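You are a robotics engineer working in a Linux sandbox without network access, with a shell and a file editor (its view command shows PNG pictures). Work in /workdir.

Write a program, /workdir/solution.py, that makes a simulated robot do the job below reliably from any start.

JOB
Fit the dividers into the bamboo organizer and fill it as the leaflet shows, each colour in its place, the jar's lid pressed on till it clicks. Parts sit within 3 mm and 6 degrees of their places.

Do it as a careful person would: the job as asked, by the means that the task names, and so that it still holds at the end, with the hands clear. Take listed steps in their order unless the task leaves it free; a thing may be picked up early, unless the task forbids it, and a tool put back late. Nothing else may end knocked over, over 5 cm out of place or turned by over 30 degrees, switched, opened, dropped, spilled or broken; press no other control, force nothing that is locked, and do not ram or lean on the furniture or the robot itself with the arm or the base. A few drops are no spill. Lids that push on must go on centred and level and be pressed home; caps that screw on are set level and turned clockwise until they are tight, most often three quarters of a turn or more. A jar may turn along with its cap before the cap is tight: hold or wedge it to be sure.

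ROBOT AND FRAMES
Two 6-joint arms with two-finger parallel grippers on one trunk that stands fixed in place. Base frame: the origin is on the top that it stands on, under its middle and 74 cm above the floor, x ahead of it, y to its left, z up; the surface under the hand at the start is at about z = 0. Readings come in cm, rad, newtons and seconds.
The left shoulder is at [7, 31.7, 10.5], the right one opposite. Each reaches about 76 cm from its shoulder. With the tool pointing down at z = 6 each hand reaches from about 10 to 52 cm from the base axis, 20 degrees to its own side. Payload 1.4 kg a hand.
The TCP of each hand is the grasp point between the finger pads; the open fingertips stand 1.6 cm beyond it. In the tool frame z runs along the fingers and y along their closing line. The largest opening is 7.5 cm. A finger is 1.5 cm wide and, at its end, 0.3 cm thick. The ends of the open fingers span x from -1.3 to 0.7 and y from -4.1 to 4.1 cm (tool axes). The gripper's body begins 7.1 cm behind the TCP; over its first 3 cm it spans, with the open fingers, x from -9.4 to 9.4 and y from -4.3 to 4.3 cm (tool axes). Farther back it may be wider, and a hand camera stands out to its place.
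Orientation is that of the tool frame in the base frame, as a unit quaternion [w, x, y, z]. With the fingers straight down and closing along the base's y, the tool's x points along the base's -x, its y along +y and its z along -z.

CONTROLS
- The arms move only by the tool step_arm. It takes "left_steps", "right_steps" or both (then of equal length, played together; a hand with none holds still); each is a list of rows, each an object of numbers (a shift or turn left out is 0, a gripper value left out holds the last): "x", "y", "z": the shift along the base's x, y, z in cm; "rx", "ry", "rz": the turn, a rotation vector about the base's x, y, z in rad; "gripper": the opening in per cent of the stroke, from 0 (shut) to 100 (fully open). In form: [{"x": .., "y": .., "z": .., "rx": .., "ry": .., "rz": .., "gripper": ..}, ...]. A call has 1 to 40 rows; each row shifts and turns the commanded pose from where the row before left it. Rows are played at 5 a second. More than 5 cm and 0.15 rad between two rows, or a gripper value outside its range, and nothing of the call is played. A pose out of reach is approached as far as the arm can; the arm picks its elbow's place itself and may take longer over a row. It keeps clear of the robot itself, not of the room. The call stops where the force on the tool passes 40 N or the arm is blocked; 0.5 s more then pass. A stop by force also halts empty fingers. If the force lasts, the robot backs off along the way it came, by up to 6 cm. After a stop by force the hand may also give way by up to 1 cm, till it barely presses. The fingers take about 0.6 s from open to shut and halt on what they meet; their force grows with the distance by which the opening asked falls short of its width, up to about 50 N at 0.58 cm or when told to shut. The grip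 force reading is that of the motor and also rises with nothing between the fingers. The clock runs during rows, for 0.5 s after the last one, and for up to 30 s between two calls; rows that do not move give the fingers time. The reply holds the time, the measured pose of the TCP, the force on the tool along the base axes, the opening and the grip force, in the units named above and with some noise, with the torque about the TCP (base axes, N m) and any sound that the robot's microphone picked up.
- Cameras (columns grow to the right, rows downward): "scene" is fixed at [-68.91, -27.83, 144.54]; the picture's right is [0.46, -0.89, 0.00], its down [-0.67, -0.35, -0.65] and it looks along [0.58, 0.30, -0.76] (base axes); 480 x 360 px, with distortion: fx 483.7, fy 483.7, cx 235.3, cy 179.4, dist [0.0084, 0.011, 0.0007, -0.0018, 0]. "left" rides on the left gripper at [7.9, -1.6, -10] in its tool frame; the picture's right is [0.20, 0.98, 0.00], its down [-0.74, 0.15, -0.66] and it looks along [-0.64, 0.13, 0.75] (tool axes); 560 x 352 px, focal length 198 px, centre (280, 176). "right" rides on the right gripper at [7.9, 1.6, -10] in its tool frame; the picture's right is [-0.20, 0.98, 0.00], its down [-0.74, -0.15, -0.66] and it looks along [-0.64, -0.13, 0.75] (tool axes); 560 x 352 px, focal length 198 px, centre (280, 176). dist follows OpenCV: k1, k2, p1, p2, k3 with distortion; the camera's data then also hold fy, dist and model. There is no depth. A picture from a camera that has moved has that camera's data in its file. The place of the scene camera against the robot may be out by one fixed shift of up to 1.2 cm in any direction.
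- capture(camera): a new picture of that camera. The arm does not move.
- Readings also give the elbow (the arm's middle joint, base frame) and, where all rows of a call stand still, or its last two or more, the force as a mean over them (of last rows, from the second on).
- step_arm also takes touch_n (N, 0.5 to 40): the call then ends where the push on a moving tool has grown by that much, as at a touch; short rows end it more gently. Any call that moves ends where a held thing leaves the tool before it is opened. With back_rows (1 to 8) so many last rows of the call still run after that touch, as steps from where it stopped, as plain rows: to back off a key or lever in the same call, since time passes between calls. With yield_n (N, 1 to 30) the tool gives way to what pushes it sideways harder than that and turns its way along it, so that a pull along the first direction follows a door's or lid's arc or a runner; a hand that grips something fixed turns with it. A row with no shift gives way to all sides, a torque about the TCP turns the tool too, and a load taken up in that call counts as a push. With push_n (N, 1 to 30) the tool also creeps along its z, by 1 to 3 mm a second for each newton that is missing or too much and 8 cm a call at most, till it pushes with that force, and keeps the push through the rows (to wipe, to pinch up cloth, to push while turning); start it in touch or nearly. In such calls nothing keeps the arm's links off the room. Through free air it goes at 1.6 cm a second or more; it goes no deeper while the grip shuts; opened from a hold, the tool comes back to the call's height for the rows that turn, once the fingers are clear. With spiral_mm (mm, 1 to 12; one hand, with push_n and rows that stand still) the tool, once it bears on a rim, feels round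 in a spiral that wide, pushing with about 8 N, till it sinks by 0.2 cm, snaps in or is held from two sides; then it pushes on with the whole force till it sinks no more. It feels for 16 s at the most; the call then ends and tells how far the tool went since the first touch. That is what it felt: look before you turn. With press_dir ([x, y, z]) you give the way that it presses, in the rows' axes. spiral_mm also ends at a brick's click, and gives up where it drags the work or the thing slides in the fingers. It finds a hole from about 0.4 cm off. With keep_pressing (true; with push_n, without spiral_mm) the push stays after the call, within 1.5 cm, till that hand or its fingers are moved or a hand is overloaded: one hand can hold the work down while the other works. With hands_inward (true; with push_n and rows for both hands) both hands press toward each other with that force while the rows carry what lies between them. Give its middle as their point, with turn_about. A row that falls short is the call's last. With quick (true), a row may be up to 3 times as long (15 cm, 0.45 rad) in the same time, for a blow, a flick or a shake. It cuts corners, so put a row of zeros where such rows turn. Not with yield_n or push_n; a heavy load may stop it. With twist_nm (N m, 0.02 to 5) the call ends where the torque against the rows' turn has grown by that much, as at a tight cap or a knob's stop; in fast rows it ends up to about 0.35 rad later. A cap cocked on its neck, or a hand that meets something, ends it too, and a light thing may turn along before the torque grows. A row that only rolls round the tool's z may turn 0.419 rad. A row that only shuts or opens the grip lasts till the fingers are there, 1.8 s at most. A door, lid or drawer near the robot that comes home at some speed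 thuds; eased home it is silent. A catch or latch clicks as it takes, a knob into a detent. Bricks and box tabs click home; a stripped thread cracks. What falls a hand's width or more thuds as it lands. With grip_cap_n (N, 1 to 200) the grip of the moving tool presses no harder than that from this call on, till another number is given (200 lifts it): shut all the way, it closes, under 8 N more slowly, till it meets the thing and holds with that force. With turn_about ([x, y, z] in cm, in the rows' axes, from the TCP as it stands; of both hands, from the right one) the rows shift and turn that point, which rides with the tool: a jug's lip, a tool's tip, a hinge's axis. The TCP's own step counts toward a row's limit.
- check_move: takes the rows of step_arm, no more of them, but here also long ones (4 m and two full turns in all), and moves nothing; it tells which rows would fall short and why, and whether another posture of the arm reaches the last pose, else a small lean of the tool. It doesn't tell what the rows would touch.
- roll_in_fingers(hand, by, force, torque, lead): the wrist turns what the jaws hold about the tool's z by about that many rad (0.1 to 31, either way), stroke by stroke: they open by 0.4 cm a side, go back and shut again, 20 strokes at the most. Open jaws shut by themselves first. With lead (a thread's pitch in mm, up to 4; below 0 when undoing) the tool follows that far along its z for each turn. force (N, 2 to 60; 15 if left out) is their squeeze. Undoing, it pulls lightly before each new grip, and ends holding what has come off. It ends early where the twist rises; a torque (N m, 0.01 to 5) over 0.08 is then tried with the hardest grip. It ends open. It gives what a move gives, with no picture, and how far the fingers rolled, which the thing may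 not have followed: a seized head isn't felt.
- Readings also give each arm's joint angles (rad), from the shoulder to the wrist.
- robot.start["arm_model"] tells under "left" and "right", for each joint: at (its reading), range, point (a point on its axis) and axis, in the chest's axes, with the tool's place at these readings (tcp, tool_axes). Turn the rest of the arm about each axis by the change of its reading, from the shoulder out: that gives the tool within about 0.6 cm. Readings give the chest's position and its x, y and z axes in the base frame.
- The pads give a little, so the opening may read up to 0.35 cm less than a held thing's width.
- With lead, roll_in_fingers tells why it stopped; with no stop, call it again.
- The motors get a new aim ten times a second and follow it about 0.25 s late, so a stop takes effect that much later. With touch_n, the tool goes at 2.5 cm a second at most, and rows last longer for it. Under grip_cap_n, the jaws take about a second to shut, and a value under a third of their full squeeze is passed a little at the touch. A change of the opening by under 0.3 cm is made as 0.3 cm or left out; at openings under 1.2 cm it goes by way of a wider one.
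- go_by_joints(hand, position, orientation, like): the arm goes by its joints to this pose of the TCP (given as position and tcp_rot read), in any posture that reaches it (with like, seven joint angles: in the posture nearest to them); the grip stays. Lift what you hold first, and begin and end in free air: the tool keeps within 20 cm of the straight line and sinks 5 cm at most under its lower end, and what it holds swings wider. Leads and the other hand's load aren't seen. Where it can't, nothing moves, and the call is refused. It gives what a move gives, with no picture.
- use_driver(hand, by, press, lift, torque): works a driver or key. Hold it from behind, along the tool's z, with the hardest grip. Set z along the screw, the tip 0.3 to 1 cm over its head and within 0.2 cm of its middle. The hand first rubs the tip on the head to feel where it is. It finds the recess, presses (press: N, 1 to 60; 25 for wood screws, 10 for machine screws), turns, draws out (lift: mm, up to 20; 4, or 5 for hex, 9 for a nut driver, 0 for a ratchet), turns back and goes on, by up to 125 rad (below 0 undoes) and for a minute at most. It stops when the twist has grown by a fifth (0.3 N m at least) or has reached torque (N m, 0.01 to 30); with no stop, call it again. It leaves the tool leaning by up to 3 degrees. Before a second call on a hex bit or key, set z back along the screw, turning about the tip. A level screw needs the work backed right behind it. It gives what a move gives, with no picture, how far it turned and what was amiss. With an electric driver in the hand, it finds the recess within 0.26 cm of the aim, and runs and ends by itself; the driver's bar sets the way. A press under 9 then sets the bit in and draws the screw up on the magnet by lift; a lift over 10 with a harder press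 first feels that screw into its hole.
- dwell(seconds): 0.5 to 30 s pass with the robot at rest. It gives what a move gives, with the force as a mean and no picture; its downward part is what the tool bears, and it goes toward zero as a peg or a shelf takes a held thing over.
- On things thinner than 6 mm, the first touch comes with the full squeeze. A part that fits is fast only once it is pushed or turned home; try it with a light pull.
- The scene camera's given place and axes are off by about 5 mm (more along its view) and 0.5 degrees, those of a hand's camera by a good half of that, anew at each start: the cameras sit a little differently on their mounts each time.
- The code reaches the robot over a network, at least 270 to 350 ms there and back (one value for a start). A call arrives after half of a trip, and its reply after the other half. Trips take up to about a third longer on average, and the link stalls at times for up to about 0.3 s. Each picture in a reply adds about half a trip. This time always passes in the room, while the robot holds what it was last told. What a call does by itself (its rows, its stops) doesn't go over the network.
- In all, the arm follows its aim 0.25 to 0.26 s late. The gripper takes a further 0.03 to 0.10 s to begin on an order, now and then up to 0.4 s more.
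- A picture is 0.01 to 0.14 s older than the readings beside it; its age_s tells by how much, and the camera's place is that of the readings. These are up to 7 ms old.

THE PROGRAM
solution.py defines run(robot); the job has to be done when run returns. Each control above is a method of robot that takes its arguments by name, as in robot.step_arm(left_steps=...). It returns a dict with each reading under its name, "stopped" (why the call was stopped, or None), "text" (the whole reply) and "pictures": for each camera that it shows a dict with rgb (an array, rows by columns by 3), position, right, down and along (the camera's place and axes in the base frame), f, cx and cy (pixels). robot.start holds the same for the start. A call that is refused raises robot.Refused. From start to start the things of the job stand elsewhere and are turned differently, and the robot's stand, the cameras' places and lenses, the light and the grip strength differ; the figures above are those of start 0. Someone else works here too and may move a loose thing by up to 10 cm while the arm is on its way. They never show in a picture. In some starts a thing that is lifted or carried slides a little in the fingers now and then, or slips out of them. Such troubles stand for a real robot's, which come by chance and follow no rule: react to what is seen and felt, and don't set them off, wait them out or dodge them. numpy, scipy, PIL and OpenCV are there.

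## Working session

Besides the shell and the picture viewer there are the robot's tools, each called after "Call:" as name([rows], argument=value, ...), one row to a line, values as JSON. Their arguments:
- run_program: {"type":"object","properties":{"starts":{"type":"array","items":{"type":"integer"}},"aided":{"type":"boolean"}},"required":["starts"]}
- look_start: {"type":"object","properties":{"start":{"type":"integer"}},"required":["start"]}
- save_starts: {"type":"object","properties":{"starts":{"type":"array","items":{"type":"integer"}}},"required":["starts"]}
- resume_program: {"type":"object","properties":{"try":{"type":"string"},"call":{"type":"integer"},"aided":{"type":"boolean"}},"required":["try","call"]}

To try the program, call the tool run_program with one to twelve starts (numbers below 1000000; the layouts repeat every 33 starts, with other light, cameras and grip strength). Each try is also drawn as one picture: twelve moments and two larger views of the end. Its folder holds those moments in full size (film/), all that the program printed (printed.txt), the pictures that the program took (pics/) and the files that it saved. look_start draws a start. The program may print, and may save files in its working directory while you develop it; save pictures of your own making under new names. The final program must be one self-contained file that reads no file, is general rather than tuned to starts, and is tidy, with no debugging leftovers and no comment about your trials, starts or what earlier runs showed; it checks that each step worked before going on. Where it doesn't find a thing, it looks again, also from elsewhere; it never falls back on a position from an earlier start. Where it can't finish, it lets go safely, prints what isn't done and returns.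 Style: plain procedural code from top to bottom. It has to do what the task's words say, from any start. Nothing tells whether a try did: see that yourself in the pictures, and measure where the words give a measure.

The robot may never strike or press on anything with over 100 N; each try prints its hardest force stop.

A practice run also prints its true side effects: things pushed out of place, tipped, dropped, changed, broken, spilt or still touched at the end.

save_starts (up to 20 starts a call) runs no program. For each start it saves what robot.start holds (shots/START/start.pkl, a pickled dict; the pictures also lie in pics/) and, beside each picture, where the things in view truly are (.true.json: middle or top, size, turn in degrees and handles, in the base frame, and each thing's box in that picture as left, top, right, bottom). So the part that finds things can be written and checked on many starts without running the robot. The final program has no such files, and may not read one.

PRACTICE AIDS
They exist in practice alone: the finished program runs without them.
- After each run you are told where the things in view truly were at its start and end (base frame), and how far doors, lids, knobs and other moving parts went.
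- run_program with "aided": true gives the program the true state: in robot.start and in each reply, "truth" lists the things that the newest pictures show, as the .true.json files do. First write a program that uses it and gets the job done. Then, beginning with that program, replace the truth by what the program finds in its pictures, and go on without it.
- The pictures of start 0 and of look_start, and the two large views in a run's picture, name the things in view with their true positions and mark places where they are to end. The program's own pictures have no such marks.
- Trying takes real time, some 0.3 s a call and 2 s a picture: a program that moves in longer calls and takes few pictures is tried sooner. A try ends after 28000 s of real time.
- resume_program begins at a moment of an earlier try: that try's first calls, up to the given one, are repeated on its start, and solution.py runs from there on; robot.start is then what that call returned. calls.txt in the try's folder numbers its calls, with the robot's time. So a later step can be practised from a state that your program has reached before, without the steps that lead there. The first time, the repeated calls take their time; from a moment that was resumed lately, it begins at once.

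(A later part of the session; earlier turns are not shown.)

```bash
cd /workdir; cat src/e_seeing.py src/f_ways.py
```

```text
# ---------------------------------------------------------------- finding and following things

LOOSE_THINGS = ['organizer', 'rack', 'stand', 'jar', 'lid', *POLISHES, *LIPSTICKS]
WOOD = {COLOUR_NAMES.index(colour) for colour in ('bamboo', 'pale', 'brown')}


def colour_of_table(pictures):
    """The commonest colour near the arm's base, where the pictures show mostly table."""
    pixels = np.vstack([picture['rgb'][:130:4, ::4].reshape(-1, 3) for picture in pictures]) + 6.0
    colour = np.median(pixels, 0)
    for tolerance in (0.3, 0.15, 0.08, 0.05):
        red, green, blue = np.log(pixels / colour).T
        alike = (np.maximum(abs(red - green), abs(blue - green)) < tolerance) & (abs(green) < 0.5)
        colour = np.median(pixels[alike], 0)
    return colour - 6


def recall(view):
    """Put the estimated hand where it was when the picture was taken."""
    note_reading(view.reading)
    view.clear = clear_of_hand(view, FINGERS)


def corners_of(names):
    """The corners of these things, in the first one's frame."""
    return np.vstack([carry(relative(name, names[0]), SHAPES[name].corners) for name in names])


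def paint_outline(canvas, pixels, value):
    cv2.fillConvexPoly(canvas, cv2.convexHull(np.int32(pixels.clip(-3e3, 3e3) * 16)), value, shift=4)


def unexplained(view, names):
    """The part of the picture that neither the hand nor these things cover."""
    free = np.uint8(view.clear)
    for name in names:
        paint_outline(free, project(view, carry(relative(name, 'camera'), SHAPES[name].corners)), 0)
    return cv2.erode(free, np.ones((3, 3)))


def blobs_of(view, names, explained):
    """The largest patches with the colours of these things that no other thing explains."""
    colours = {colour for name in names for colour in SHAPES[name].colours} - {COLOUR_NAMES.index('black')}
    colours |= WOOD if colours & WOOD else set()
    free = unexplained(view, [other for other in explained if colours & set(SHAPES[other].colours)
                              or other == 'leaflet' and colours & WOOD])
    mask = free * (view.likely[list(colours)].sum(0) > 0.5 * view.likely.sum(0) + 0.3)
    mask = cv2.morphologyEx(cv2.morphologyEx(mask, cv2.MORPH_OPEN, np.ones((3, 3))),
                            cv2.MORPH_CLOSE, np.ones((3, 3)))
    _, labels, stats, _ = cv2.connectedComponentsWithStats(mask)
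    largest = [k + 1 for k in np.argsort(-stats[1:, cv2.CC_STAT_AREA])[:4]
               if stats[k + 1, cv2.CC_STAT_AREA] > 50]
    return [cv2.findNonZero(np.uint8(labels == k))[:, 0].astype(float) for k in largest], free


def best_draw(score, seeds, spread, stages):
    """Search at random for the values with the highest score, in ever narrower stages."""
    random = np.random.default_rng(0)
    for width, count in stages:
        steps = random.normal(size=(count, len(spread))) * spread * width
        draws = np.vstack([seeds, np.resize(seeds, steps.shape) + steps])
        scores = score(draws)
        seeds = draws[np.argsort(-scores)[:count // 25]]
    return seeds[0], scores.max()


def match_blob(view, blob, free, corners, rest):
    """The pose on the table whose outline best covers the blob, and how well it does."""
    scale = min(1.0, 50 / np.ptp(blob, axis=0).max())
    free = cv2.resize(free, None, fx=scale, fy=scale, interpolation=cv2.INTER_NEAREST)
    patch = np.zeros_like(free)
    paint_outline(patch, blob * scale, 1)
    patch &= free
    corners = carry(rest, corners)
    corners = corners[ConvexHull(corners).vertices]
    eye, ray = place_of('camera')[:3, 3], rays_through(view, blob.mean(0))
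    middle = eye + ray * (corners[:, 2].mean() - eye[2]) / min(ray[2], -0.05)
    size = norm(corners[:, :2]).max()
    doubt = np.sqrt(uncertainty('camera')[3:, 3:].trace()) * norm(middle - eye) / 2

    def overlap(pixels):
        canvas = np.zeros_like(free)
        paint_outline(canvas, pixels * scale, 1)
        return cv2.countNonZero(canvas & patch) / cv2.countNonZero(canvas & free | patch)

    def score(draws):
        outlines = project(view, carry(inverse(place_of('camera')) @ pose(*draws.T), corners))
        return np.array([overlap(pixels) for pixels in outlines]) - 0.01 * np.square(draws[:, 2] / doubt)

    best, match = best_draw(score, [[*middle[:2], 0, 0]], [size + 1, size + 1, doubt, 3],
                            [(0.4, 400), (0.2, 200), (0.08, 150), (0.03, 80)])
    return pose(*best * [1, 1, 0, 1]) @ rest, match


def match_tops(view, name):
    """Poses on the table where the picture, redrawn from above, shows this white thing's top."""
    model, cell = SHAPES[name], 0.25
    top = 2 * model.half[2]
    grid = np.dstack(np.meshgrid(np.arange(-15, 70, cell), np.arange(-35, 65, cell), top))
    pixels = project(view, carry(inverse(place_of('camera')), grid))
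    whiteness = view.features[..., 2] - 2 * abs(view.features[..., :2]).sum(-1)
    plan = sample(whiteness.clip(-0.8, 0.8) * view.clear, pixels)
    plan += np.random.default_rng(0).normal(0, 0.05, plan.shape).astype(np.float32)
    size = int(model.half.max() / cell) + 5
    patch = np.dstack(np.meshgrid(*[np.arange(-size, size + 1) * cell] * 2, top - 0.05))
    matches = []
    for yaw in np.arange(0, 180, 10 if name == 'stand' else 180) * DEG:
        points = carry(pose(yaw=-yaw), patch)
        heights = np.einsum('yxk,pfk->yxpf', points, model.planes[..., :3]) + model.planes[..., 3]
        gap = heights.max(-1).min(-1)
        counts = (abs(points[..., :2]) < model.half[:2]).all(-1) if name == 'stand' else gap < 0.9
        match = cv2.matchTemplate(plan, np.float32(gap < 0), cv2.TM_CCOEFF_NORMED, mask=np.uint8(counts))
        for _ in range(3):
            _, score, _, (column, row) = cv2.minMaxLoc(match)
            matches.append((pose(*grid[row + size, column + size, :2], 0, yaw), score))
            cv2.circle(match, (column, row), size, 0, -1)
    return [match for match in matches if match[1] > 0.62]


def find_leaflet(views):
    """Find the leaflet as the sheet that covers most of the cream paper in the pictures."""
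    across, up = combinations(np.linspace(-20, 20, 16), np.linspace(0.04, 0.96, 11))
    points = np.c_[14 * up, across, 26.5 * up]
    cameras, votes = [], []
    for view in views:
        recall(view)
        cameras.append(inverse(place_of('camera')))
        redness, _, brightness = cv2.split(view.features)
        paper = np.minimum((redness - 0.015) / 0.03, brightness / 0.15).clip(-0.7, 1)
        paper = cv2.morphologyEx(paper, cv2.MORPH_CLOSE, np.ones((9, 9)))
        votes.append(cv2.blur(paper * unexplained(view, S.known), (9, 9)))

    def score(draws):
        total = 0
        for view, camera, vote in zip(views, cameras, votes):
            poses = camera @ pose(*draws[:, :2].T, 0, draws[:, 2])
            seen = carry(poses, points)
            facing = (poses[:, :3, 3] * (poses[:, :3, :3] @ [0.88, 0, -0.47])).sum(-1).clip(0)
            total += facing * (sample(vote, project(view, seen)) / seen[..., 2].clip(22) ** 3).sum(1)
        return total

    best, match = best_draw(score, [[55, 10, 0]], [25, 25, 1.5],
                            [(1, 4000), (0.15, 2000), (0.06, 800), (0.02, 400)])
    if match > 0.02:
        set_frame('leaflet', None, pose(*best[:2], 0, best[2]), EXACT)
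        S.known.append('leaflet')


def find(view, name):
    """Look for a thing, with what rides on it, anywhere on the table. Tells if it is found."""
    names = riding_with(name) if name in S.known or name != 'rack' else ['rack', *DIVIDERS]
    others = [other for other in S.known if other not in names]
    missed = name in S.lost or name not in S.known
    if name in ('stand', 'lid'):
        matches = match_tops(view, name) if missed else []
    else:
        blobs, free = blobs_of(view, names, others if missed else S.known)
        corners = corners_of(names)[48 if name in LIPSTICKS else 0:]
        matches = [match_blob(view, blob, free, corners, np.eye(4)) for blob in blobs]
        matches = [match for match in matches if match[1] > 0.65]
    core = SHAPES[name].middle + SHAPES[name].half * np.vstack([np.eye(3), -np.eye(3)]) * 0.6
    matches = [(place, score) for place, score in matches if norm(place[:2, 3] - ARM_BASE) < 90 and
               clearance(place[None], np.c_[core, np.zeros(6)], others + ROBOT_PARTS, 0)[0] > 0]
    frame = S.frames[name]
    before = frame.parent, frame.local, S.covariance.copy()
    places = [place for place, _ in sorted(matches, key=lambda match: -match[1])[:3]]
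    if name == 'rack' and name not in S.known:
        places += [place @ pose(yaw=np.pi) for place in places]
    elif name in ('organizer', 'rack') and name in S.known:
        places = [place @ pose(yaw=np.pi * ((inverse(place) @ frame.local)[0, 0] < 0)) for place in places]
    fits = []
    for place in places:
        set_frame(name, None, place, EXACT)
        loosen_on_table(name, 0.8, 0.1)
        result = fit(view, names)
        TRACE(name, 0, result, place)
        boxy = name in ('stand', 'rack') or name == 'organizer' and name in S.known
        if agrees(result, 0.75) and (not boxy or result.creases > 0.6 and result.length > 8 * SHAPES[name].half.sum()):
            fits.append((result, place))
    if not fits:
        frame.parent, frame.local, S.covariance = before
        return False
    result, place = max(fits, key=lambda pair: pair[0].share + pair[0].creases)
    set_frame(name, None, place, EXACT)
    loosen_on_table(name, 20, 1)
    update(name, 'camera', 0.1 * result.information, result.twist)
    S.known += [other for other in names if other not in S.known]
    S.lost.discard(name)
    TRACE('found', name, before[1], None)
    return True


def turn_organizer_right(views):
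    """Tell the organizer's two ends apart by which way round its grooves fit the pictures."""
    frame, found = S.frames['organizer'], []
    for _ in range(2):
        found.append(0)
        for view in views:
            recall(view)
            result = fit(view, ['organizer'])
            found[-1] += result.creases * result.length if result else 0
        frame.local = frame.local @ pose(yaw=np.pi)
    TRACE('flip', found, None, None)
    if found[1] > found[0]:
        set_frame('organizer', None, frame.local @ pose(yaw=np.pi), [0.2, 0.2, 0.005, 5e-4, 5e-4, 0.01])


def TRACE(*a):
    pass


def agrees(result, share=0.6):
    return result is not None and result.length >= 40 and result.share > share


def allow_for_moving(name):
    """Allow for a thing having slid in the fingers, in its slot or on the table."""
    if name == S.held:
        loosen(name, [0.6, 0.05, 0.6, 0.01, 0.15, 0.01], relative('hand', name))
    elif name in DIVIDERS and S.frames[name].parent:
        loosen(name, [0.5, 0.05, 0.5, 0.01, 0.06, 0.005])
    else:
        loosen_on_table(name, 0.7, 0.08)


def follow(view, name):
    """Update a thing from the picture. If its place is seen to be empty, it counts as lost."""
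    names, before = riding_with(name), S.covariance.copy()
    result = fit(view, names)
    if result is None or result.length < 40:
        return
    if not agrees(result, 0.75):
        allow_for_moving(name)
        wider = fit(view, names)
        if agrees(wider, max(result.share + 0.12, 0.65)):
            result = wider
        else:
            S.covariance = before
    TRACE('follow', name, result, None)
    if agrees(result):
        update(name, 'camera', result.information, result.twist)
        view.seen.add(name)
        S.lost.discard(name)
    elif result.share < 0.4 and result.length > 70:
        S.lost.add(name)


def observe(view, closely=(), sought=LOOSE_THINGS):
    """Take in a picture: the camera's pose, the things that show, and those that moved."""
    recall(view)
    view.seen = set()
    resting = [name for name in S.known if name not in {*S.lost, *riding_with('hand'), 'leaflet'}]
    for slack in (0, 5) if resting else ():
        loosen('hand', slack * HAND_SPREAD)
        result = fit(view, resting)
        if agrees(result, 0.7):
            update(resting[0], 'camera', 0.1 * result.information, result.twist)
        if result is None or result.length < 150 or result.share > 0.7:
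            break
    for name in S.known:
        if S.frames[name].parent in (None, 'hand') and name != 'leaflet' or name in closely:
            follow(view, name)
    for name in sought:
        may_have_moved = name in POLISHES + LIPSTICKS + ['jar'] and S.frames[name].parent is None
        missed = name not in S.known or name in S.lost and name != S.held
        if (missed or may_have_moved and name not in view.seen) and find(view, name):
            follow(view, name)


def fit_fingers(view):
    """Learn from the outline of the empty fingers how the camera sits on the hand."""
    view.clear = clear_of_hand(view, [])
    result = fit(view, FINGERS)
    if agrees(result, 0.7):
        update(FINGERS[0], 'camera', 0.3 * result.information, result.twist)
    TRACE('fingers', 0, result, S.frames['camera'].local)


# ---------------------------------------------------------------- clearance and free ways

FAR = 2.0
HAND_BALLS = np.array([(x, y, z, 2.4) for x in (-7, -1.6) for y in (-2.6, 2.6) for z in (-9.3, -13)] +
                      [(-4.3, 0, -10, 3), (4, -1, -11, 2), (8.7, -1.7, -11, 2.1),
                       (-4.4, 0, -17, 5), (-4.4, 0, -23, 5)])


def skin_of(name, frame):
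    """Points on a thing and on what rides with it, as balls without radius in this frame."""
    points = np.vstack([carry(relative(part, frame), SHAPES[part].skin) for part in riding_with(name)])
    return np.c_[points, np.zeros(len(points))]


def hand_balls(opening):
    """Balls that cover the hand at this opening, in the tool's frame."""
    points = np.vstack([np.vstack([SHAPES[finger].corners, SHAPES[finger].skin]) + [0, side * opening / 2, 0]
                        for finger, side in zip(FINGERS, (-1, 1))])
    return np.vstack([HAND_BALLS, np.c_[points, np.zeros(len(points))]])


def moving_balls():
    """Balls that cover the hand as it is now, and what it holds."""
    return np.vstack([hand_balls(S.opening), skin_of(S.held, 'hand')]) if S.held else hand_balls(S.opening)


def obstacles(leaving_out=None):
    left_out = riding_with(leaving_out) if leaving_out else []
    return [name for name in S.known + ROBOT_PARTS if name not in left_out]


def clearance(tools, balls, names, caution=1.5):
    """The least gap between balls that ride with each pose and the table or these things."""
    points = carry(tools, balls[:, :3])
    radii = np.broadcast_to(balls[:, 3], points.shape[:-1])
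    gaps = np.minimum(points[..., 2] - radii, FAR)
    low, high = (points - radii[..., None]).min(1), (points + radii[..., None]).max(1)
    for name in names:
        model, T = SHAPES[name], place_of(name)
        margin = caution if name == 'leaflet' else 0
        middle, half = carry(T, model.middle)[0], abs(T[:3, :3]) @ model.half + FAR + margin
        close = np.flatnonzero(((low < middle + half) & (high > middle - half)).all(-1))
        local = (points[close] - T[:3, 3]) @ T[:3, :3]
        outside = norm(np.maximum(abs(local - model.middle) - model.half, 0))
        rows, columns = np.nonzero(outside - radii[close] < FAR + margin)
        heights = local[rows, columns] @ model.planes[..., :3].transpose(0, 2, 1) + model.planes[:, None, :, 3]
        gap = np.maximum(heights.max(-1).min(0), np.where(outside > 0, outside, -np.inf)[rows, columns])
        at = close[rows], columns
        gaps[at] = np.minimum(gaps[at], gap - radii[at] - margin)
    return gaps.min(1)


def joints_reaching(tools):
    """Joint readings that bring the true tool to these poses, and their room to the limits."""
    joints = joints_for(inverse(place_of('base')) @ tools @ inverse(S.frames['hand'].local))
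    return joints - S.joint_error, np.minimum(room_of(joints), room_of(joints - S.joint_error))


def true_tools(joints):
    return place_of('base') @ links_of(joints + S.joint_error)[-1] @ S.frames['hand'].local


def strain(tools):
    """A cost for poses near the limits of the arm. It is infinite beyond them."""
    room = joints_reaching(tools)[1]
    return np.where(room > 0.05, 6 * np.exp(-room.clip(0) / 0.08), np.inf)


def crowding(tools, costs, balls, names):
    """The costs with a share added for small gaps. Each cost has its poses in the last axis."""
    costs, usable = costs.copy(), np.isfinite(costs)
    if usable.any():
        gaps = clearance(tools[usable].reshape(-1, 4, 4), balls, names).reshape(usable.sum(), -1).min(1)
        costs[usable] += np.where(gaps > 0.12, 6 * np.exp(-gaps.clip(0) / 0.3), np.inf)
    return costs


def shortest_way(states, weights, free):
    """The shortest free way over the states from the first to the second one, or None."""
    gaps = norm((states[:, None] - states) * weights)
    by_way_of = np.full(gaps.shape, np.inf)
    by_way_of[0, 0], ways = 0, {}
    for _ in range(2500):
        a, b = np.unravel_index((by_way_of + 1.3 * gaps[1]).argmin(), gaps.shape)
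        cost, by_way_of[a, b] = by_way_of[a, b], np.inf
        if not np.isfinite(cost):
            break
        if a == b or free(np.linspace(states[a], states[b], int(gaps[a, b] / 1.2) + 2)):
            ways[b] = ways.get(a, []) + [states[b]]
            if b == 1:
                return np.array(ways[b])
            by_way_of[b] = cost + gaps[b] + 2
            by_way_of[:, list(ways)] = np.inf
    return None


def way_to(goal):
    """Joint readings on a free way for the hand, and what it holds, to this pose."""
    target, room = joints_reaching(goal)
    if room < 0.01:
        raise Trouble('a pose is out of reach')
    ends = np.array([place_of('hand'), goal])
    balls, names = moving_balls(), obstacles(S.held)
    end_gaps = clearance(ends, balls, names)
    upright = relative(S.held, 'hand')[:3, 2] if S.held else np.zeros(3)
    lowest = min(0.85, (ends[:, 2, :3] @ upright).min() - 0.05)

    def clear(tools):
        needed = np.min([gap - 0.1 + 0.3 * apart(end, tools) for end, gap in zip(ends, end_gaps)], 0)
        return (clearance(tools, balls, names) > np.minimum(needed, 1.5)) & (tools[:, 2, :3] @ upright > lowest)

    states = np.array([S.joints, target])
    if clear(true_tools(np.linspace(*states, int(apart(*ends) / 1.2) + 3))).all():
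        return states
    random = np.random.default_rng(0)
    blend = random.uniform(-0.6, 1.6, (900, 1)).clip(0, 1)
    joints = S.joints + blend * (target - S.joints)
    up, out, aside, swing = random.uniform([0, -9, -0.12, -0.1], [11, 3, 0.12, 0.45], (900, 4)).T
    tools, radial = true_tools(joints), pose(yaw=-joints[:, 0])
    places = tools[:, :3, 3] + (radial @ pose(out, 30 * aside, up))[:, :3, 3]
    tools = radial @ pose(pitch=-swing) @ inverse(radial) @ tools
    tools[:, :3, 3] = places
    steps = np.array([1.5, 3, 5])[:, None]
    tools = np.vstack([*ends @ pose(z=-steps), *raised(ends, steps), tools])
    joints, room = joints_reaching(tools)
    joints, tools = joints[room > 0.08], tools[room > 0.08]
    states = np.vstack([states, joints[clear(tools)][:200]])
    way = shortest_way(states, [35, 30, 22, 20, 18, 12], lambda line: clear(true_tools(line)).all())
    if way is None:
        raise Trouble('there is no free way')
    return way
```

```bash
cd /workdir; cat src/g_moves.py src/h_grips.py src/i_put.py
```

```text
# ---------------------------------------------------------------- moves

STROKE = 7.5


def play(aims, **options):
    """Lead the commanded pose through these readings."""
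    rows = []
    for step in map(difference, [S.aim, *aims], aims):
        count = int(max(norm(step[:3]) / 4.5, norm(step[3:]) / 0.14)) + 1
        rows += [dict(zip(('x', 'y', 'z', 'rx', 'ry', 'rz'), (step / count).tolist()))] * count
    S.aim = aims[-1]
    for first in range(0, len(rows), 40):
        send(rows[first:first + 40], **options)


def send(rows, **options):
    note_reply(S.robot.step_arm(left_steps=rows, **options))
    if S.reply['stopped'] or 'out of reach' in S.reply['text']:
        S.aim = S.reading
        raise Trouble(f"the arm stopped: {S.reply['stopped'] or 'out of reach'}")
    if S.held and not still_holds():
        raise Trouble(f'the {S.held} slipped out')


def still_holds():
    return S.opening > 0.4 * S.gripped_width


def eased(count):
    """Shares of a way that starts and ends gently."""
    return (1 - np.cos(np.linspace(0, np.pi, int(count) + 2)[1:])) / 2


def reading_for(tool):
    joints, room = joints_reaching(tool)
    if np.min(room) < -0.01:
        raise Trouble('a pose is out of reach')
    return links_of(joints)[-1]


def slide(goal, pace=1.0):
    """Move the tool straight to a pose, by about the pace in cm a row."""
    aim = reading_for(goal)
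    step = difference(S.aim, aim)
    play([shifted(S.aim, share * step) for share in eased(apart(S.aim, aim) / pace)])


def travel(goal):
    """Move the tool to a pose, on a way that keeps clear of everything."""
    way = way_to(goal)
    way[0] = joints_for(S.aim)
    aims = []
    for a, b in zip(way, way[1:]):
        count = max(abs(b - a) @ [45, 35, 25, 20, 18, 8] / 3.5, abs(b - a).max() / 0.07)
        aims += [links_of(a + share * (b - a))[-1] for share in eased(count + 1)]
    play(aims)
    if norm(difference(S.reading, S.aim)[:3]) > 0.7 and norm(S.reply['left_contact_force']) > 12:
        raise Trouble('the hand is blocked')
    S.aim = shifted(S.aim, 0.3 * difference(S.aim, S.reading))


def nudge(step):
    """Move the commanded pose on by a small shift and turn."""
    play([shifted(S.aim, share * step) for share in eased(norm(step * [1, 1, 1, 12, 12, 12]) / 0.8)])


def settle(goal, tolerance):
    """Correct the tool's pose by the readings until it is within the tolerance."""
    for _ in range(4):
        step = difference(S.reading, reading_for(goal))
        if norm(step * [1, 1, 0.6, 4, 4, 6]) < tolerance:
            return
        nudge(step)


def set_opening(opening):
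    send([{'gripper': float(np.clip(100 * opening / STROKE, 0, 100))}], grip_cap_n=200)


def take_picture():
    return S.robot.capture(camera='left')['pictures']['left']


def look(*closely):
    """Take a picture and learn from it. Its view has the names of the things that were seen."""
    if S.held:
        loosen(S.held, [0.03, 0.005, 0.03, 0.001, 0.01, 0.001], relative('hand', S.held))
    view = make_view(take_picture())
    observe(view, closely)
    return view


def around(radius, azimuth, height, tilt):
    """A tool pose given around the arm's base."""
    x, y = ARM_BASE + radius * np.array([np.cos(azimuth), np.sin(azimuth)])
    return tool_pose(x, y, height, azimuth, tilt)


def look_at(point, heading, *closely, tilt=12 * DEG):
    """Go to where the camera sees this point, about along the heading, and look."""
    headings, tilts, heights = combinations(heading + np.arange(-120, 121, 15) * DEG,
                                            np.arange(0, 49, 8) * DEG, [11, 13, 15, 17])
    tools = tool_pose(0, 0, heights, headings, tilts)
    eyes, rays = (tools @ S.mount)[:, :3, 3], tools[:, :3, :3] @ [-0.33, 0.05, 0.94]
    tools[:, :2, 3] += point[:2] - (eyes + rays * (point[2] - eyes[:, 2:]) / rays[:, 2:])[:, :2]
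    costs = strain(tools) + 3 * abs(headings - heading) + 4 * abs(tilts - tilt) + 0.3 * abs(heights - 13)
    costs[clearance(tools, moving_balls(), obstacles(S.held)) < 1.5] = np.inf
    if not np.isfinite(costs.min()):
        raise Trouble('a place cannot be looked at')
    travel(tools[costs.argmin()])
    return look(*closely)


# ---------------------------------------------------------------- grips

BACK, FAR_BACK = pose(z=-3.6), pose(z=-7.0)
TILTS = np.array([-12, 0, 8, 16, 24, 32, 40]) * DEG


def grip_at(x, y, z, heading, tilt, roll=0.0):
    """The tool's pose with the middle of its pads at this point."""
    return tool_pose(x, y, z, heading, tilt) @ pose(roll=roll) @ pose(0.1, 0, -0.7)


def part(name, home, place, entry, width, depth):
    """Where a part belongs, how high it has to be to go in, and how it can be gripped.

    The grips are given in its frame. Those in one row differ by turns that leave it the same.
    """
    half = SHAPES[name].half
    if name in DIVIDERS:
        spots, turns = 0.6 * np.arange(-int(half[0]), int(half[0]) + 1), [0]
    elif name == 'stand':
        spots, turns = np.array([-1.7, 0, 1.7]), [0, np.pi]
    else:
        spots, turns = [0], np.arange(24) * 15 * DEG
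    x, heading, tilt = combinations(spots, [0, np.pi] if name in DIVIDERS else [0], TILTS)
    turns = pose(yaw=turns)
    grips = grip_at(x, 0, 2 * half[2] - depth + 0.72 * np.cos(tilt) + 0.6 * abs(np.sin(tilt)), heading, tilt)
    return SimpleNamespace(home=home, place=place, entry=entry, width=width, turns=turns,
                           grips=turns @ grips[:, None],
                           costs=0.9 * abs(x) + np.square((tilt - 12 * DEG) / (20 * DEG)))


PARTS = {name: part(name, *data) for name, data in {
    'first long divider': ('organizer', pose(0, -3.0, FLOOR), 4.1, 0.4, 1.7),
    'second long divider': ('organizer', pose(0, 1.4, FLOOR), 4.1, 0.4, 1.7),
    'first cross divider': ('organizer', pose(-5.8, 0, FLOOR, np.pi / 2), 4.1, 0.4, 1.7),
    'second cross divider': ('organizer', pose(-1.4, 0, FLOOR, np.pi / 2), 4.1, 0.4, 1.7),
    'short divider': ('organizer', pose(4.4, 2.4, FLOOR, np.pi / 2), 4.1, 0.4, 1.7),
    'red polish': ('organizer', pose(-8.0, -5.2, FLOOR), 4.1, 1.58, 2.8),
    'teal polish': ('organizer', pose(-3.6, -5.2, FLOOR), 4.1, 1.58, 2.8),
    'yellow polish': ('organizer', pose(-8.0, -0.8, FLOOR), 4.1, 1.58, 2.8),
    'blue polish': ('organizer', pose(-3.6, -0.8, FLOOR), 4.1, 1.58, 2.8),
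    'stand': ('organizer', pose(4.4, -5.2, FLOOR), 4.1, 3.6, 1.0),
    'pink lipstick': ('stand', pose(-HOLE_PITCH, 0, HOLE_FLOOR), 2.6, 1.98, 2.6),
    'orange lipstick': ('stand', pose(0, 0, HOLE_FLOOR), 2.6, 1.98, 2.6),
    'purple lipstick': ('stand', pose(HOLE_PITCH, 0, HOLE_FLOOR), 2.6, 1.98, 2.6),
    'jar': ('organizer', pose(7.3, 4.4, FLOOR), 4.1, 5.0, 2.4),
    'lid': ('jar', pose(0, 0, 6.2), 0.8, 5.2, 1.05),
}.items()}


def seat_of(name):
    return place_of(PARTS[name].home) @ PARTS[name].place


def wide_for(width):
    return min(width + 1.8, STROKE)


def loose_for(width):
    return max(width + 0.8, 1.3)


def effort(tools, rise):
    """The strain of reaching these poses and of those that much higher."""
    return np.maximum(strain(tools), strain(raised(tools, rise)))


def ways_to_and_from(tools, rise):
    """The poses on the way to these tool poses from behind, and on the way up from them."""
    return np.stack([tools @ BACK, tools @ pose(z=-1.5), tools, raised(tools, rise / 2), raised(tools, rise)], -3)


def cost_of_grips(tools, rise, opening, names):
    costs = np.maximum(effort(tools, rise), strain(tools @ BACK))
    return crowding(ways_to_and_from(tools, rise), costs, hand_balls(opening), names)


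def cost_of_taking(name):
    item = PARTS[name]
    return cost_of_grips(place_of(name) @ item.grips, lift_for(name), wide_for(item.width), obstacles())


def choose_grip(name):
    """The grip that suits both where the part is and where it belongs."""
    item = PARTS[name]
    to_put = cost_of_grips(seat_of(name) @ item.grips, item.entry + 1.2, loose_for(item.width), obstacles(name))
    costs = cost_of_taking(name) + (to_put.min(1) + item.costs)[:, None]
    if not np.isfinite(costs.min()):
        raise Trouble(f'there is no grip for the {name}')
    TRACE('grip', name, costs.min(), item.grips.reshape(-1, 4, 4)[costs.argmin()])
    return item.grips.reshape(-1, 4, 4)[costs.argmin()]


def lift_for(name):
    """How far a part is lifted straight up: out of the rack, a cell or a hole."""
    return PARTS[name].entry + 1 if S.frames[name].parent == PARTS[name].home else 2.2


def close_on(name, grip, width, force, rise):
    """Go to a thing, guided by the camera, and close the fingers on it."""
    set_opening(wide_for(width))
    far = place_of(name) @ grip @ FAR_BACK
    if np.isfinite(strain(far)) and clearance(far[None], hand_balls(S.opening), obstacles())[0] > 1:
        travel(far)
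        look(name)
        if name in S.lost:
            raise Trouble(f'the {name} is not where it was')
    expected = place_of(name)
    travel(expected @ grip @ BACK)
    for _ in range(2):
        if name not in look(name).seen or norm(difference(expected, place_of(name))[:3]) > 2:
            raise Trouble(f'the {name} is not where it was')
        settle(place_of(name) @ grip @ BACK, 0.15)
    ways = ways_to_and_from(place_of(name) @ grip, rise)
    if joints_reaching(ways)[1].min() < 0.01 or clearance(ways, hand_balls(S.opening), obstacles()).min() < 0:
        raise Trouble(f'the grip on the {name} does not suit any more')
    slide(place_of(name) @ grip, 0.7)
    look(name)
    settle(place_of(name) @ grip, 0.12)
    send([{'gripper': 0.0}] + [{}] * 4, grip_cap_n=force)
    TRACE('closed', name, S.opening, S.reply['left_gripper_force'])
    if not width - 0.9 < S.opening < width + 0.5 or S.opening < 0.08:
        set_opening(wide_for(width))
        slide(place_of('hand') @ BACK)
        raise Trouble(f'the fingers missed the {name}')
    S.held, S.gripped_width = name, S.opening


def grasp(name, grip, lift):
    """Close the fingers on a part and lift it."""
    close_on(name, grip, PARTS[name].width, 30, lift)
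    S.taken_from = S.frames[name].parent, S.frames[name].local
    # The pads centre and square the part. It keeps only its offset in their plane.
    offset = to_twist(relative(name, 'hand') @ grip) * [1, 0, 1, 0, 1, 0]
    set_frame(name, 'hand', from_twist(offset) @ inverse(grip), EXACT)
    loosen(name, [0.12, 0.01, 0.08, 0.004, 0.02, 0.003], relative('hand', name))
    slide(raised(place_of('hand'), lift), 0.5)
    look()


def pick_up(name):
    grasp(name, choose_grip(name), lift_for(name))


def let_go(width):
    """Open the fingers a little and draw them back from what they held."""
    name, S.held = S.held, None
    attach(name, None)
    send([{'gripper': 100 * loose_for(width) / STROKE}] + [{}] * 2)
    slide(place_of('hand') @ BACK, 0.6)


# ---------------------------------------------------------------- putting parts in

# How a divider is started: the depths of its leading and its other end, and its shift lengthwise.
DIVIDER_STEPS = np.array([(-0.25, -1.35, -0.15), (0.45, -0.65, -0.15), (0.7, -0.3, 0.15),
                          (0.9, 0.6, 0.5), (1.1, 1.1, 0.45)])


def tool_over_seat(name, offset):
    """The tool's pose that holds the part at this offset from its seat."""
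    return seat_of(name) @ offset @ S.turn @ relative('hand', name)


def off_seat(name):
    """The part's shift and turn away from its seat, along the seat's axes."""
    offsets = inverse(seat_of(name)) @ place_of(name) @ inverse(PARTS[name].turns)
    offset = to_twist(offsets[np.trace(offsets, axis1=1, axis2=2).argmax()])
    return offset * [1, 1, 1, 1, 1, len(PARTS[name].turns) <= 2]


def slanted(name, steps):
    """A divider's offsets from its seat at these steps."""
    leading, other, along = steps.T
    return pose(along, 0, PARTS[name].entry - (leading + other) / 2,
                pitch=(leading - other) / (2 * SHAPES[name].half[0]))


def wiggle(rows, along, across):
    """Offsets that sweep to and fro: lengthwise, crosswise and about the upright axis."""
    phase = S.reply['t'] * 5 + np.arange(rows)
    size = np.minimum(1, np.arange(rows)[::-1] / 2)
    return pose(along * size * np.sin(0.8 * phase), across * size * np.sin(1.13 * phase), 0,
                0.08 * across * size * np.sin(0.61 * phase))


def choose_turn(name):
    """Choose which way round the held part goes in."""
    item = PARTS[name]
    tools = seat_of(name) @ item.turns @ relative('hand', name)
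    costs = cost_of_grips(tools, item.entry + 1.2, loose_for(item.width), obstacles(name))
    if not np.isfinite(costs.min()):
        costs = effort(tools, item.entry + 1.2) - 10 * clearance(tools, hand_balls(S.opening), obstacles(name))
    if not np.isfinite(costs.min()):
        raise Trouble(f'the {name} cannot be put in as it is held')
    S.turn = item.turns[(costs + 0.02 * apart(place_of('hand'), tools)).argmin()]


def line_up(name):
    """Bring the held part to just over its way in, guided by the camera."""
    item = PARTS[name]
    start = slanted(name, DIVIDER_STEPS[0]) if name in DIVIDERS else pose(z=item.entry + 0.3)
    for height, tolerance in ((0.3, 0.2), (0, 0.1), (0, 0.07)):
        look(item.home)
        goal = tool_over_seat(name, raised(start, height))
        if S.lost & {name, item.home, 'organizer'} or apart(place_of('hand'), goal) > 4:
            raise Trouble(f'the {name} or its place has moved')
        settle(goal, tolerance)
    TRACE('over', name, off_seat(name), None)


def start_in_grooves(name):
    """Set one end of a divider into its groove, draw it home there and let the other follow."""
    trail = difference(S.reading, S.aim)
    for before, step in zip(DIVIDER_STEPS, DIVIDER_STEPS[1:]):
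        offsets = slanted(name, np.linspace(before, step, 9)[1:]) @ wiggle(8, 0, 0.06)
        play([shifted(reading_for(tool), trail) for tool in tool_over_seat(name, offsets)])
        trail = 0.7 * trail
        trail[2] = max(trail[2], S.aim[2, 3] - S.reading[2, 3])
        TRACE('start', name, off_seat(name), np.array(S.reply['left_contact_force']))
    # The organizer has slid along with the divider.
    loosen_on_table('organizer', 0.4, 0.02)
    hold_to(name, 'organizer', PARTS[name].place @ pose(0.03, 0, off_seat(name)[2]), [0.05, 0.05, 9, 9, 9, 0.004])


def push():
    return S.reply['left_contact_force'][2]


def lower(name, bottom):
    """Lower the part with a light push, wiggling it where it catches. Tells if it got down."""
    aim = height = off_seat(name)[2]
    stalls, free = 0, np.clip(push(), -1, 1)
    while stalls < 5:
        tight = stalls > 0 or name in DIVIDERS[2:] and 1.7 < height < 2.9
        before, aim = aim, max(aim - (0.3 if tight else 0.55), height - (0.5 if stalls else 0.9), bottom - 0.3)
        rows, size = (10, 0.08 + 0.03 * stalls) if tight else (3, 0)
        offsets = pose(z=np.linspace(before, aim, rows + 1)[1:]) @ wiggle(rows, size, size)
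        play([reading_for(tool) for tool in tool_over_seat(name, offsets)])
        height = off_seat(name)[2]
        TRACE('lower', name, np.array([aim, height, stalls]), np.array(S.reply['left_contact_force']))
        if height < bottom + (0.25 if push() - free > 4 else 0.12):
            return True
        stalls = stalls + 1 if push() - free > 4 or aim >= before else 0
    return False


def press_down(name, limit, lowest):
    """Press the held part down until it snaps, pushes back this hard or has got this low."""
    free = np.clip(push(), -1, 1)
    for _ in range(14):
        play([raised(S.aim, -0.07), raised(S.aim, -0.14)])
        TRACE('press', '', off_seat(name)[:3], np.array(S.reply['left_contact_force']))
        snapped = 'snap' in S.reply['text'] or 'click' in S.reply['text']
        if snapped or push() - free > limit or off_seat(name)[2] < lowest:
            break
    if push() - free > 6:
        play([raised(S.aim, (push() - free - 3) / 40)])
    return snapped


def touch_down(name):
    """Set the held part, which hangs just over its seat, down in the middle of it."""
    for _ in range(3):
        look(PARTS[name].home)
        settle(tool_over_seat(name, pose(z=0.9 if name == 'lid' else 0.25)), 0.08)
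        if name == 'lid':
            S.snapped = press_down(name, 34, -0.3)
            return
        press_down(name, 4, 0)
        if norm(off_seat(name)[:2]) < 0.13:
            return


def leave_in_place(name):
    item, offset = PARTS[name], off_seat(name) * [1, 1, 0, 0, 0, 0]
    let_go(item.width)
    set_frame(name, item.home, item.place @ from_twist(offset * (name not in DIVIDERS)), np.repeat([0.15, 0.02], 3))
    loosen_on_table('organizer', 0.1, 0.01)


def put_in(name):
    """Put the held part onto its seat and let go of it."""
    item = PARTS[name]
    choose_turn(name)
    travel(tool_over_seat(name, pose(z=item.entry + 1.2)))
    line_up(name)
    if name in DIVIDERS:
        start_in_grooves(name)
    if not lower(name, 0 if name in DIVIDERS else 1.1 if name == 'lid' else 0.6):
        slide(raised(place_of('hand'), item.entry + 1.5 - off_seat(name)[2]), 0.4)
        allow_for_moving(name)
        loosen_on_table('organizer', 0.2, 0.02)
        raise Trouble(f'the {name} does not go in')
    if name not in DIVIDERS:
        touch_down(name)
    leave_in_place(name)


def centre(name):
    """Grip a part that stands in its cell, and set it down in the middle."""
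    item = PARTS[name]
    costs = cost_of_grips(place_of(name) @ item.grips, 0.4, wide_for(item.width), obstacles()) + item.costs[:, None]
    if not np.isfinite(costs.min()):
        raise Trouble(f'there is no grip for the {name}')
    grasp(name, item.grips.reshape(-1, 4, 4)[costs.argmin()], 0.4)
    S.turn = item.turns[apart(place_of(name), seat_of(name) @ item.turns).argmin()]
    if len(item.turns) > 2:
        S.turn = pose(yaw=yaw_of(inverse(seat_of(name)) @ place_of(name)))
    touch_down(name)
    leave_in_place(name)
```

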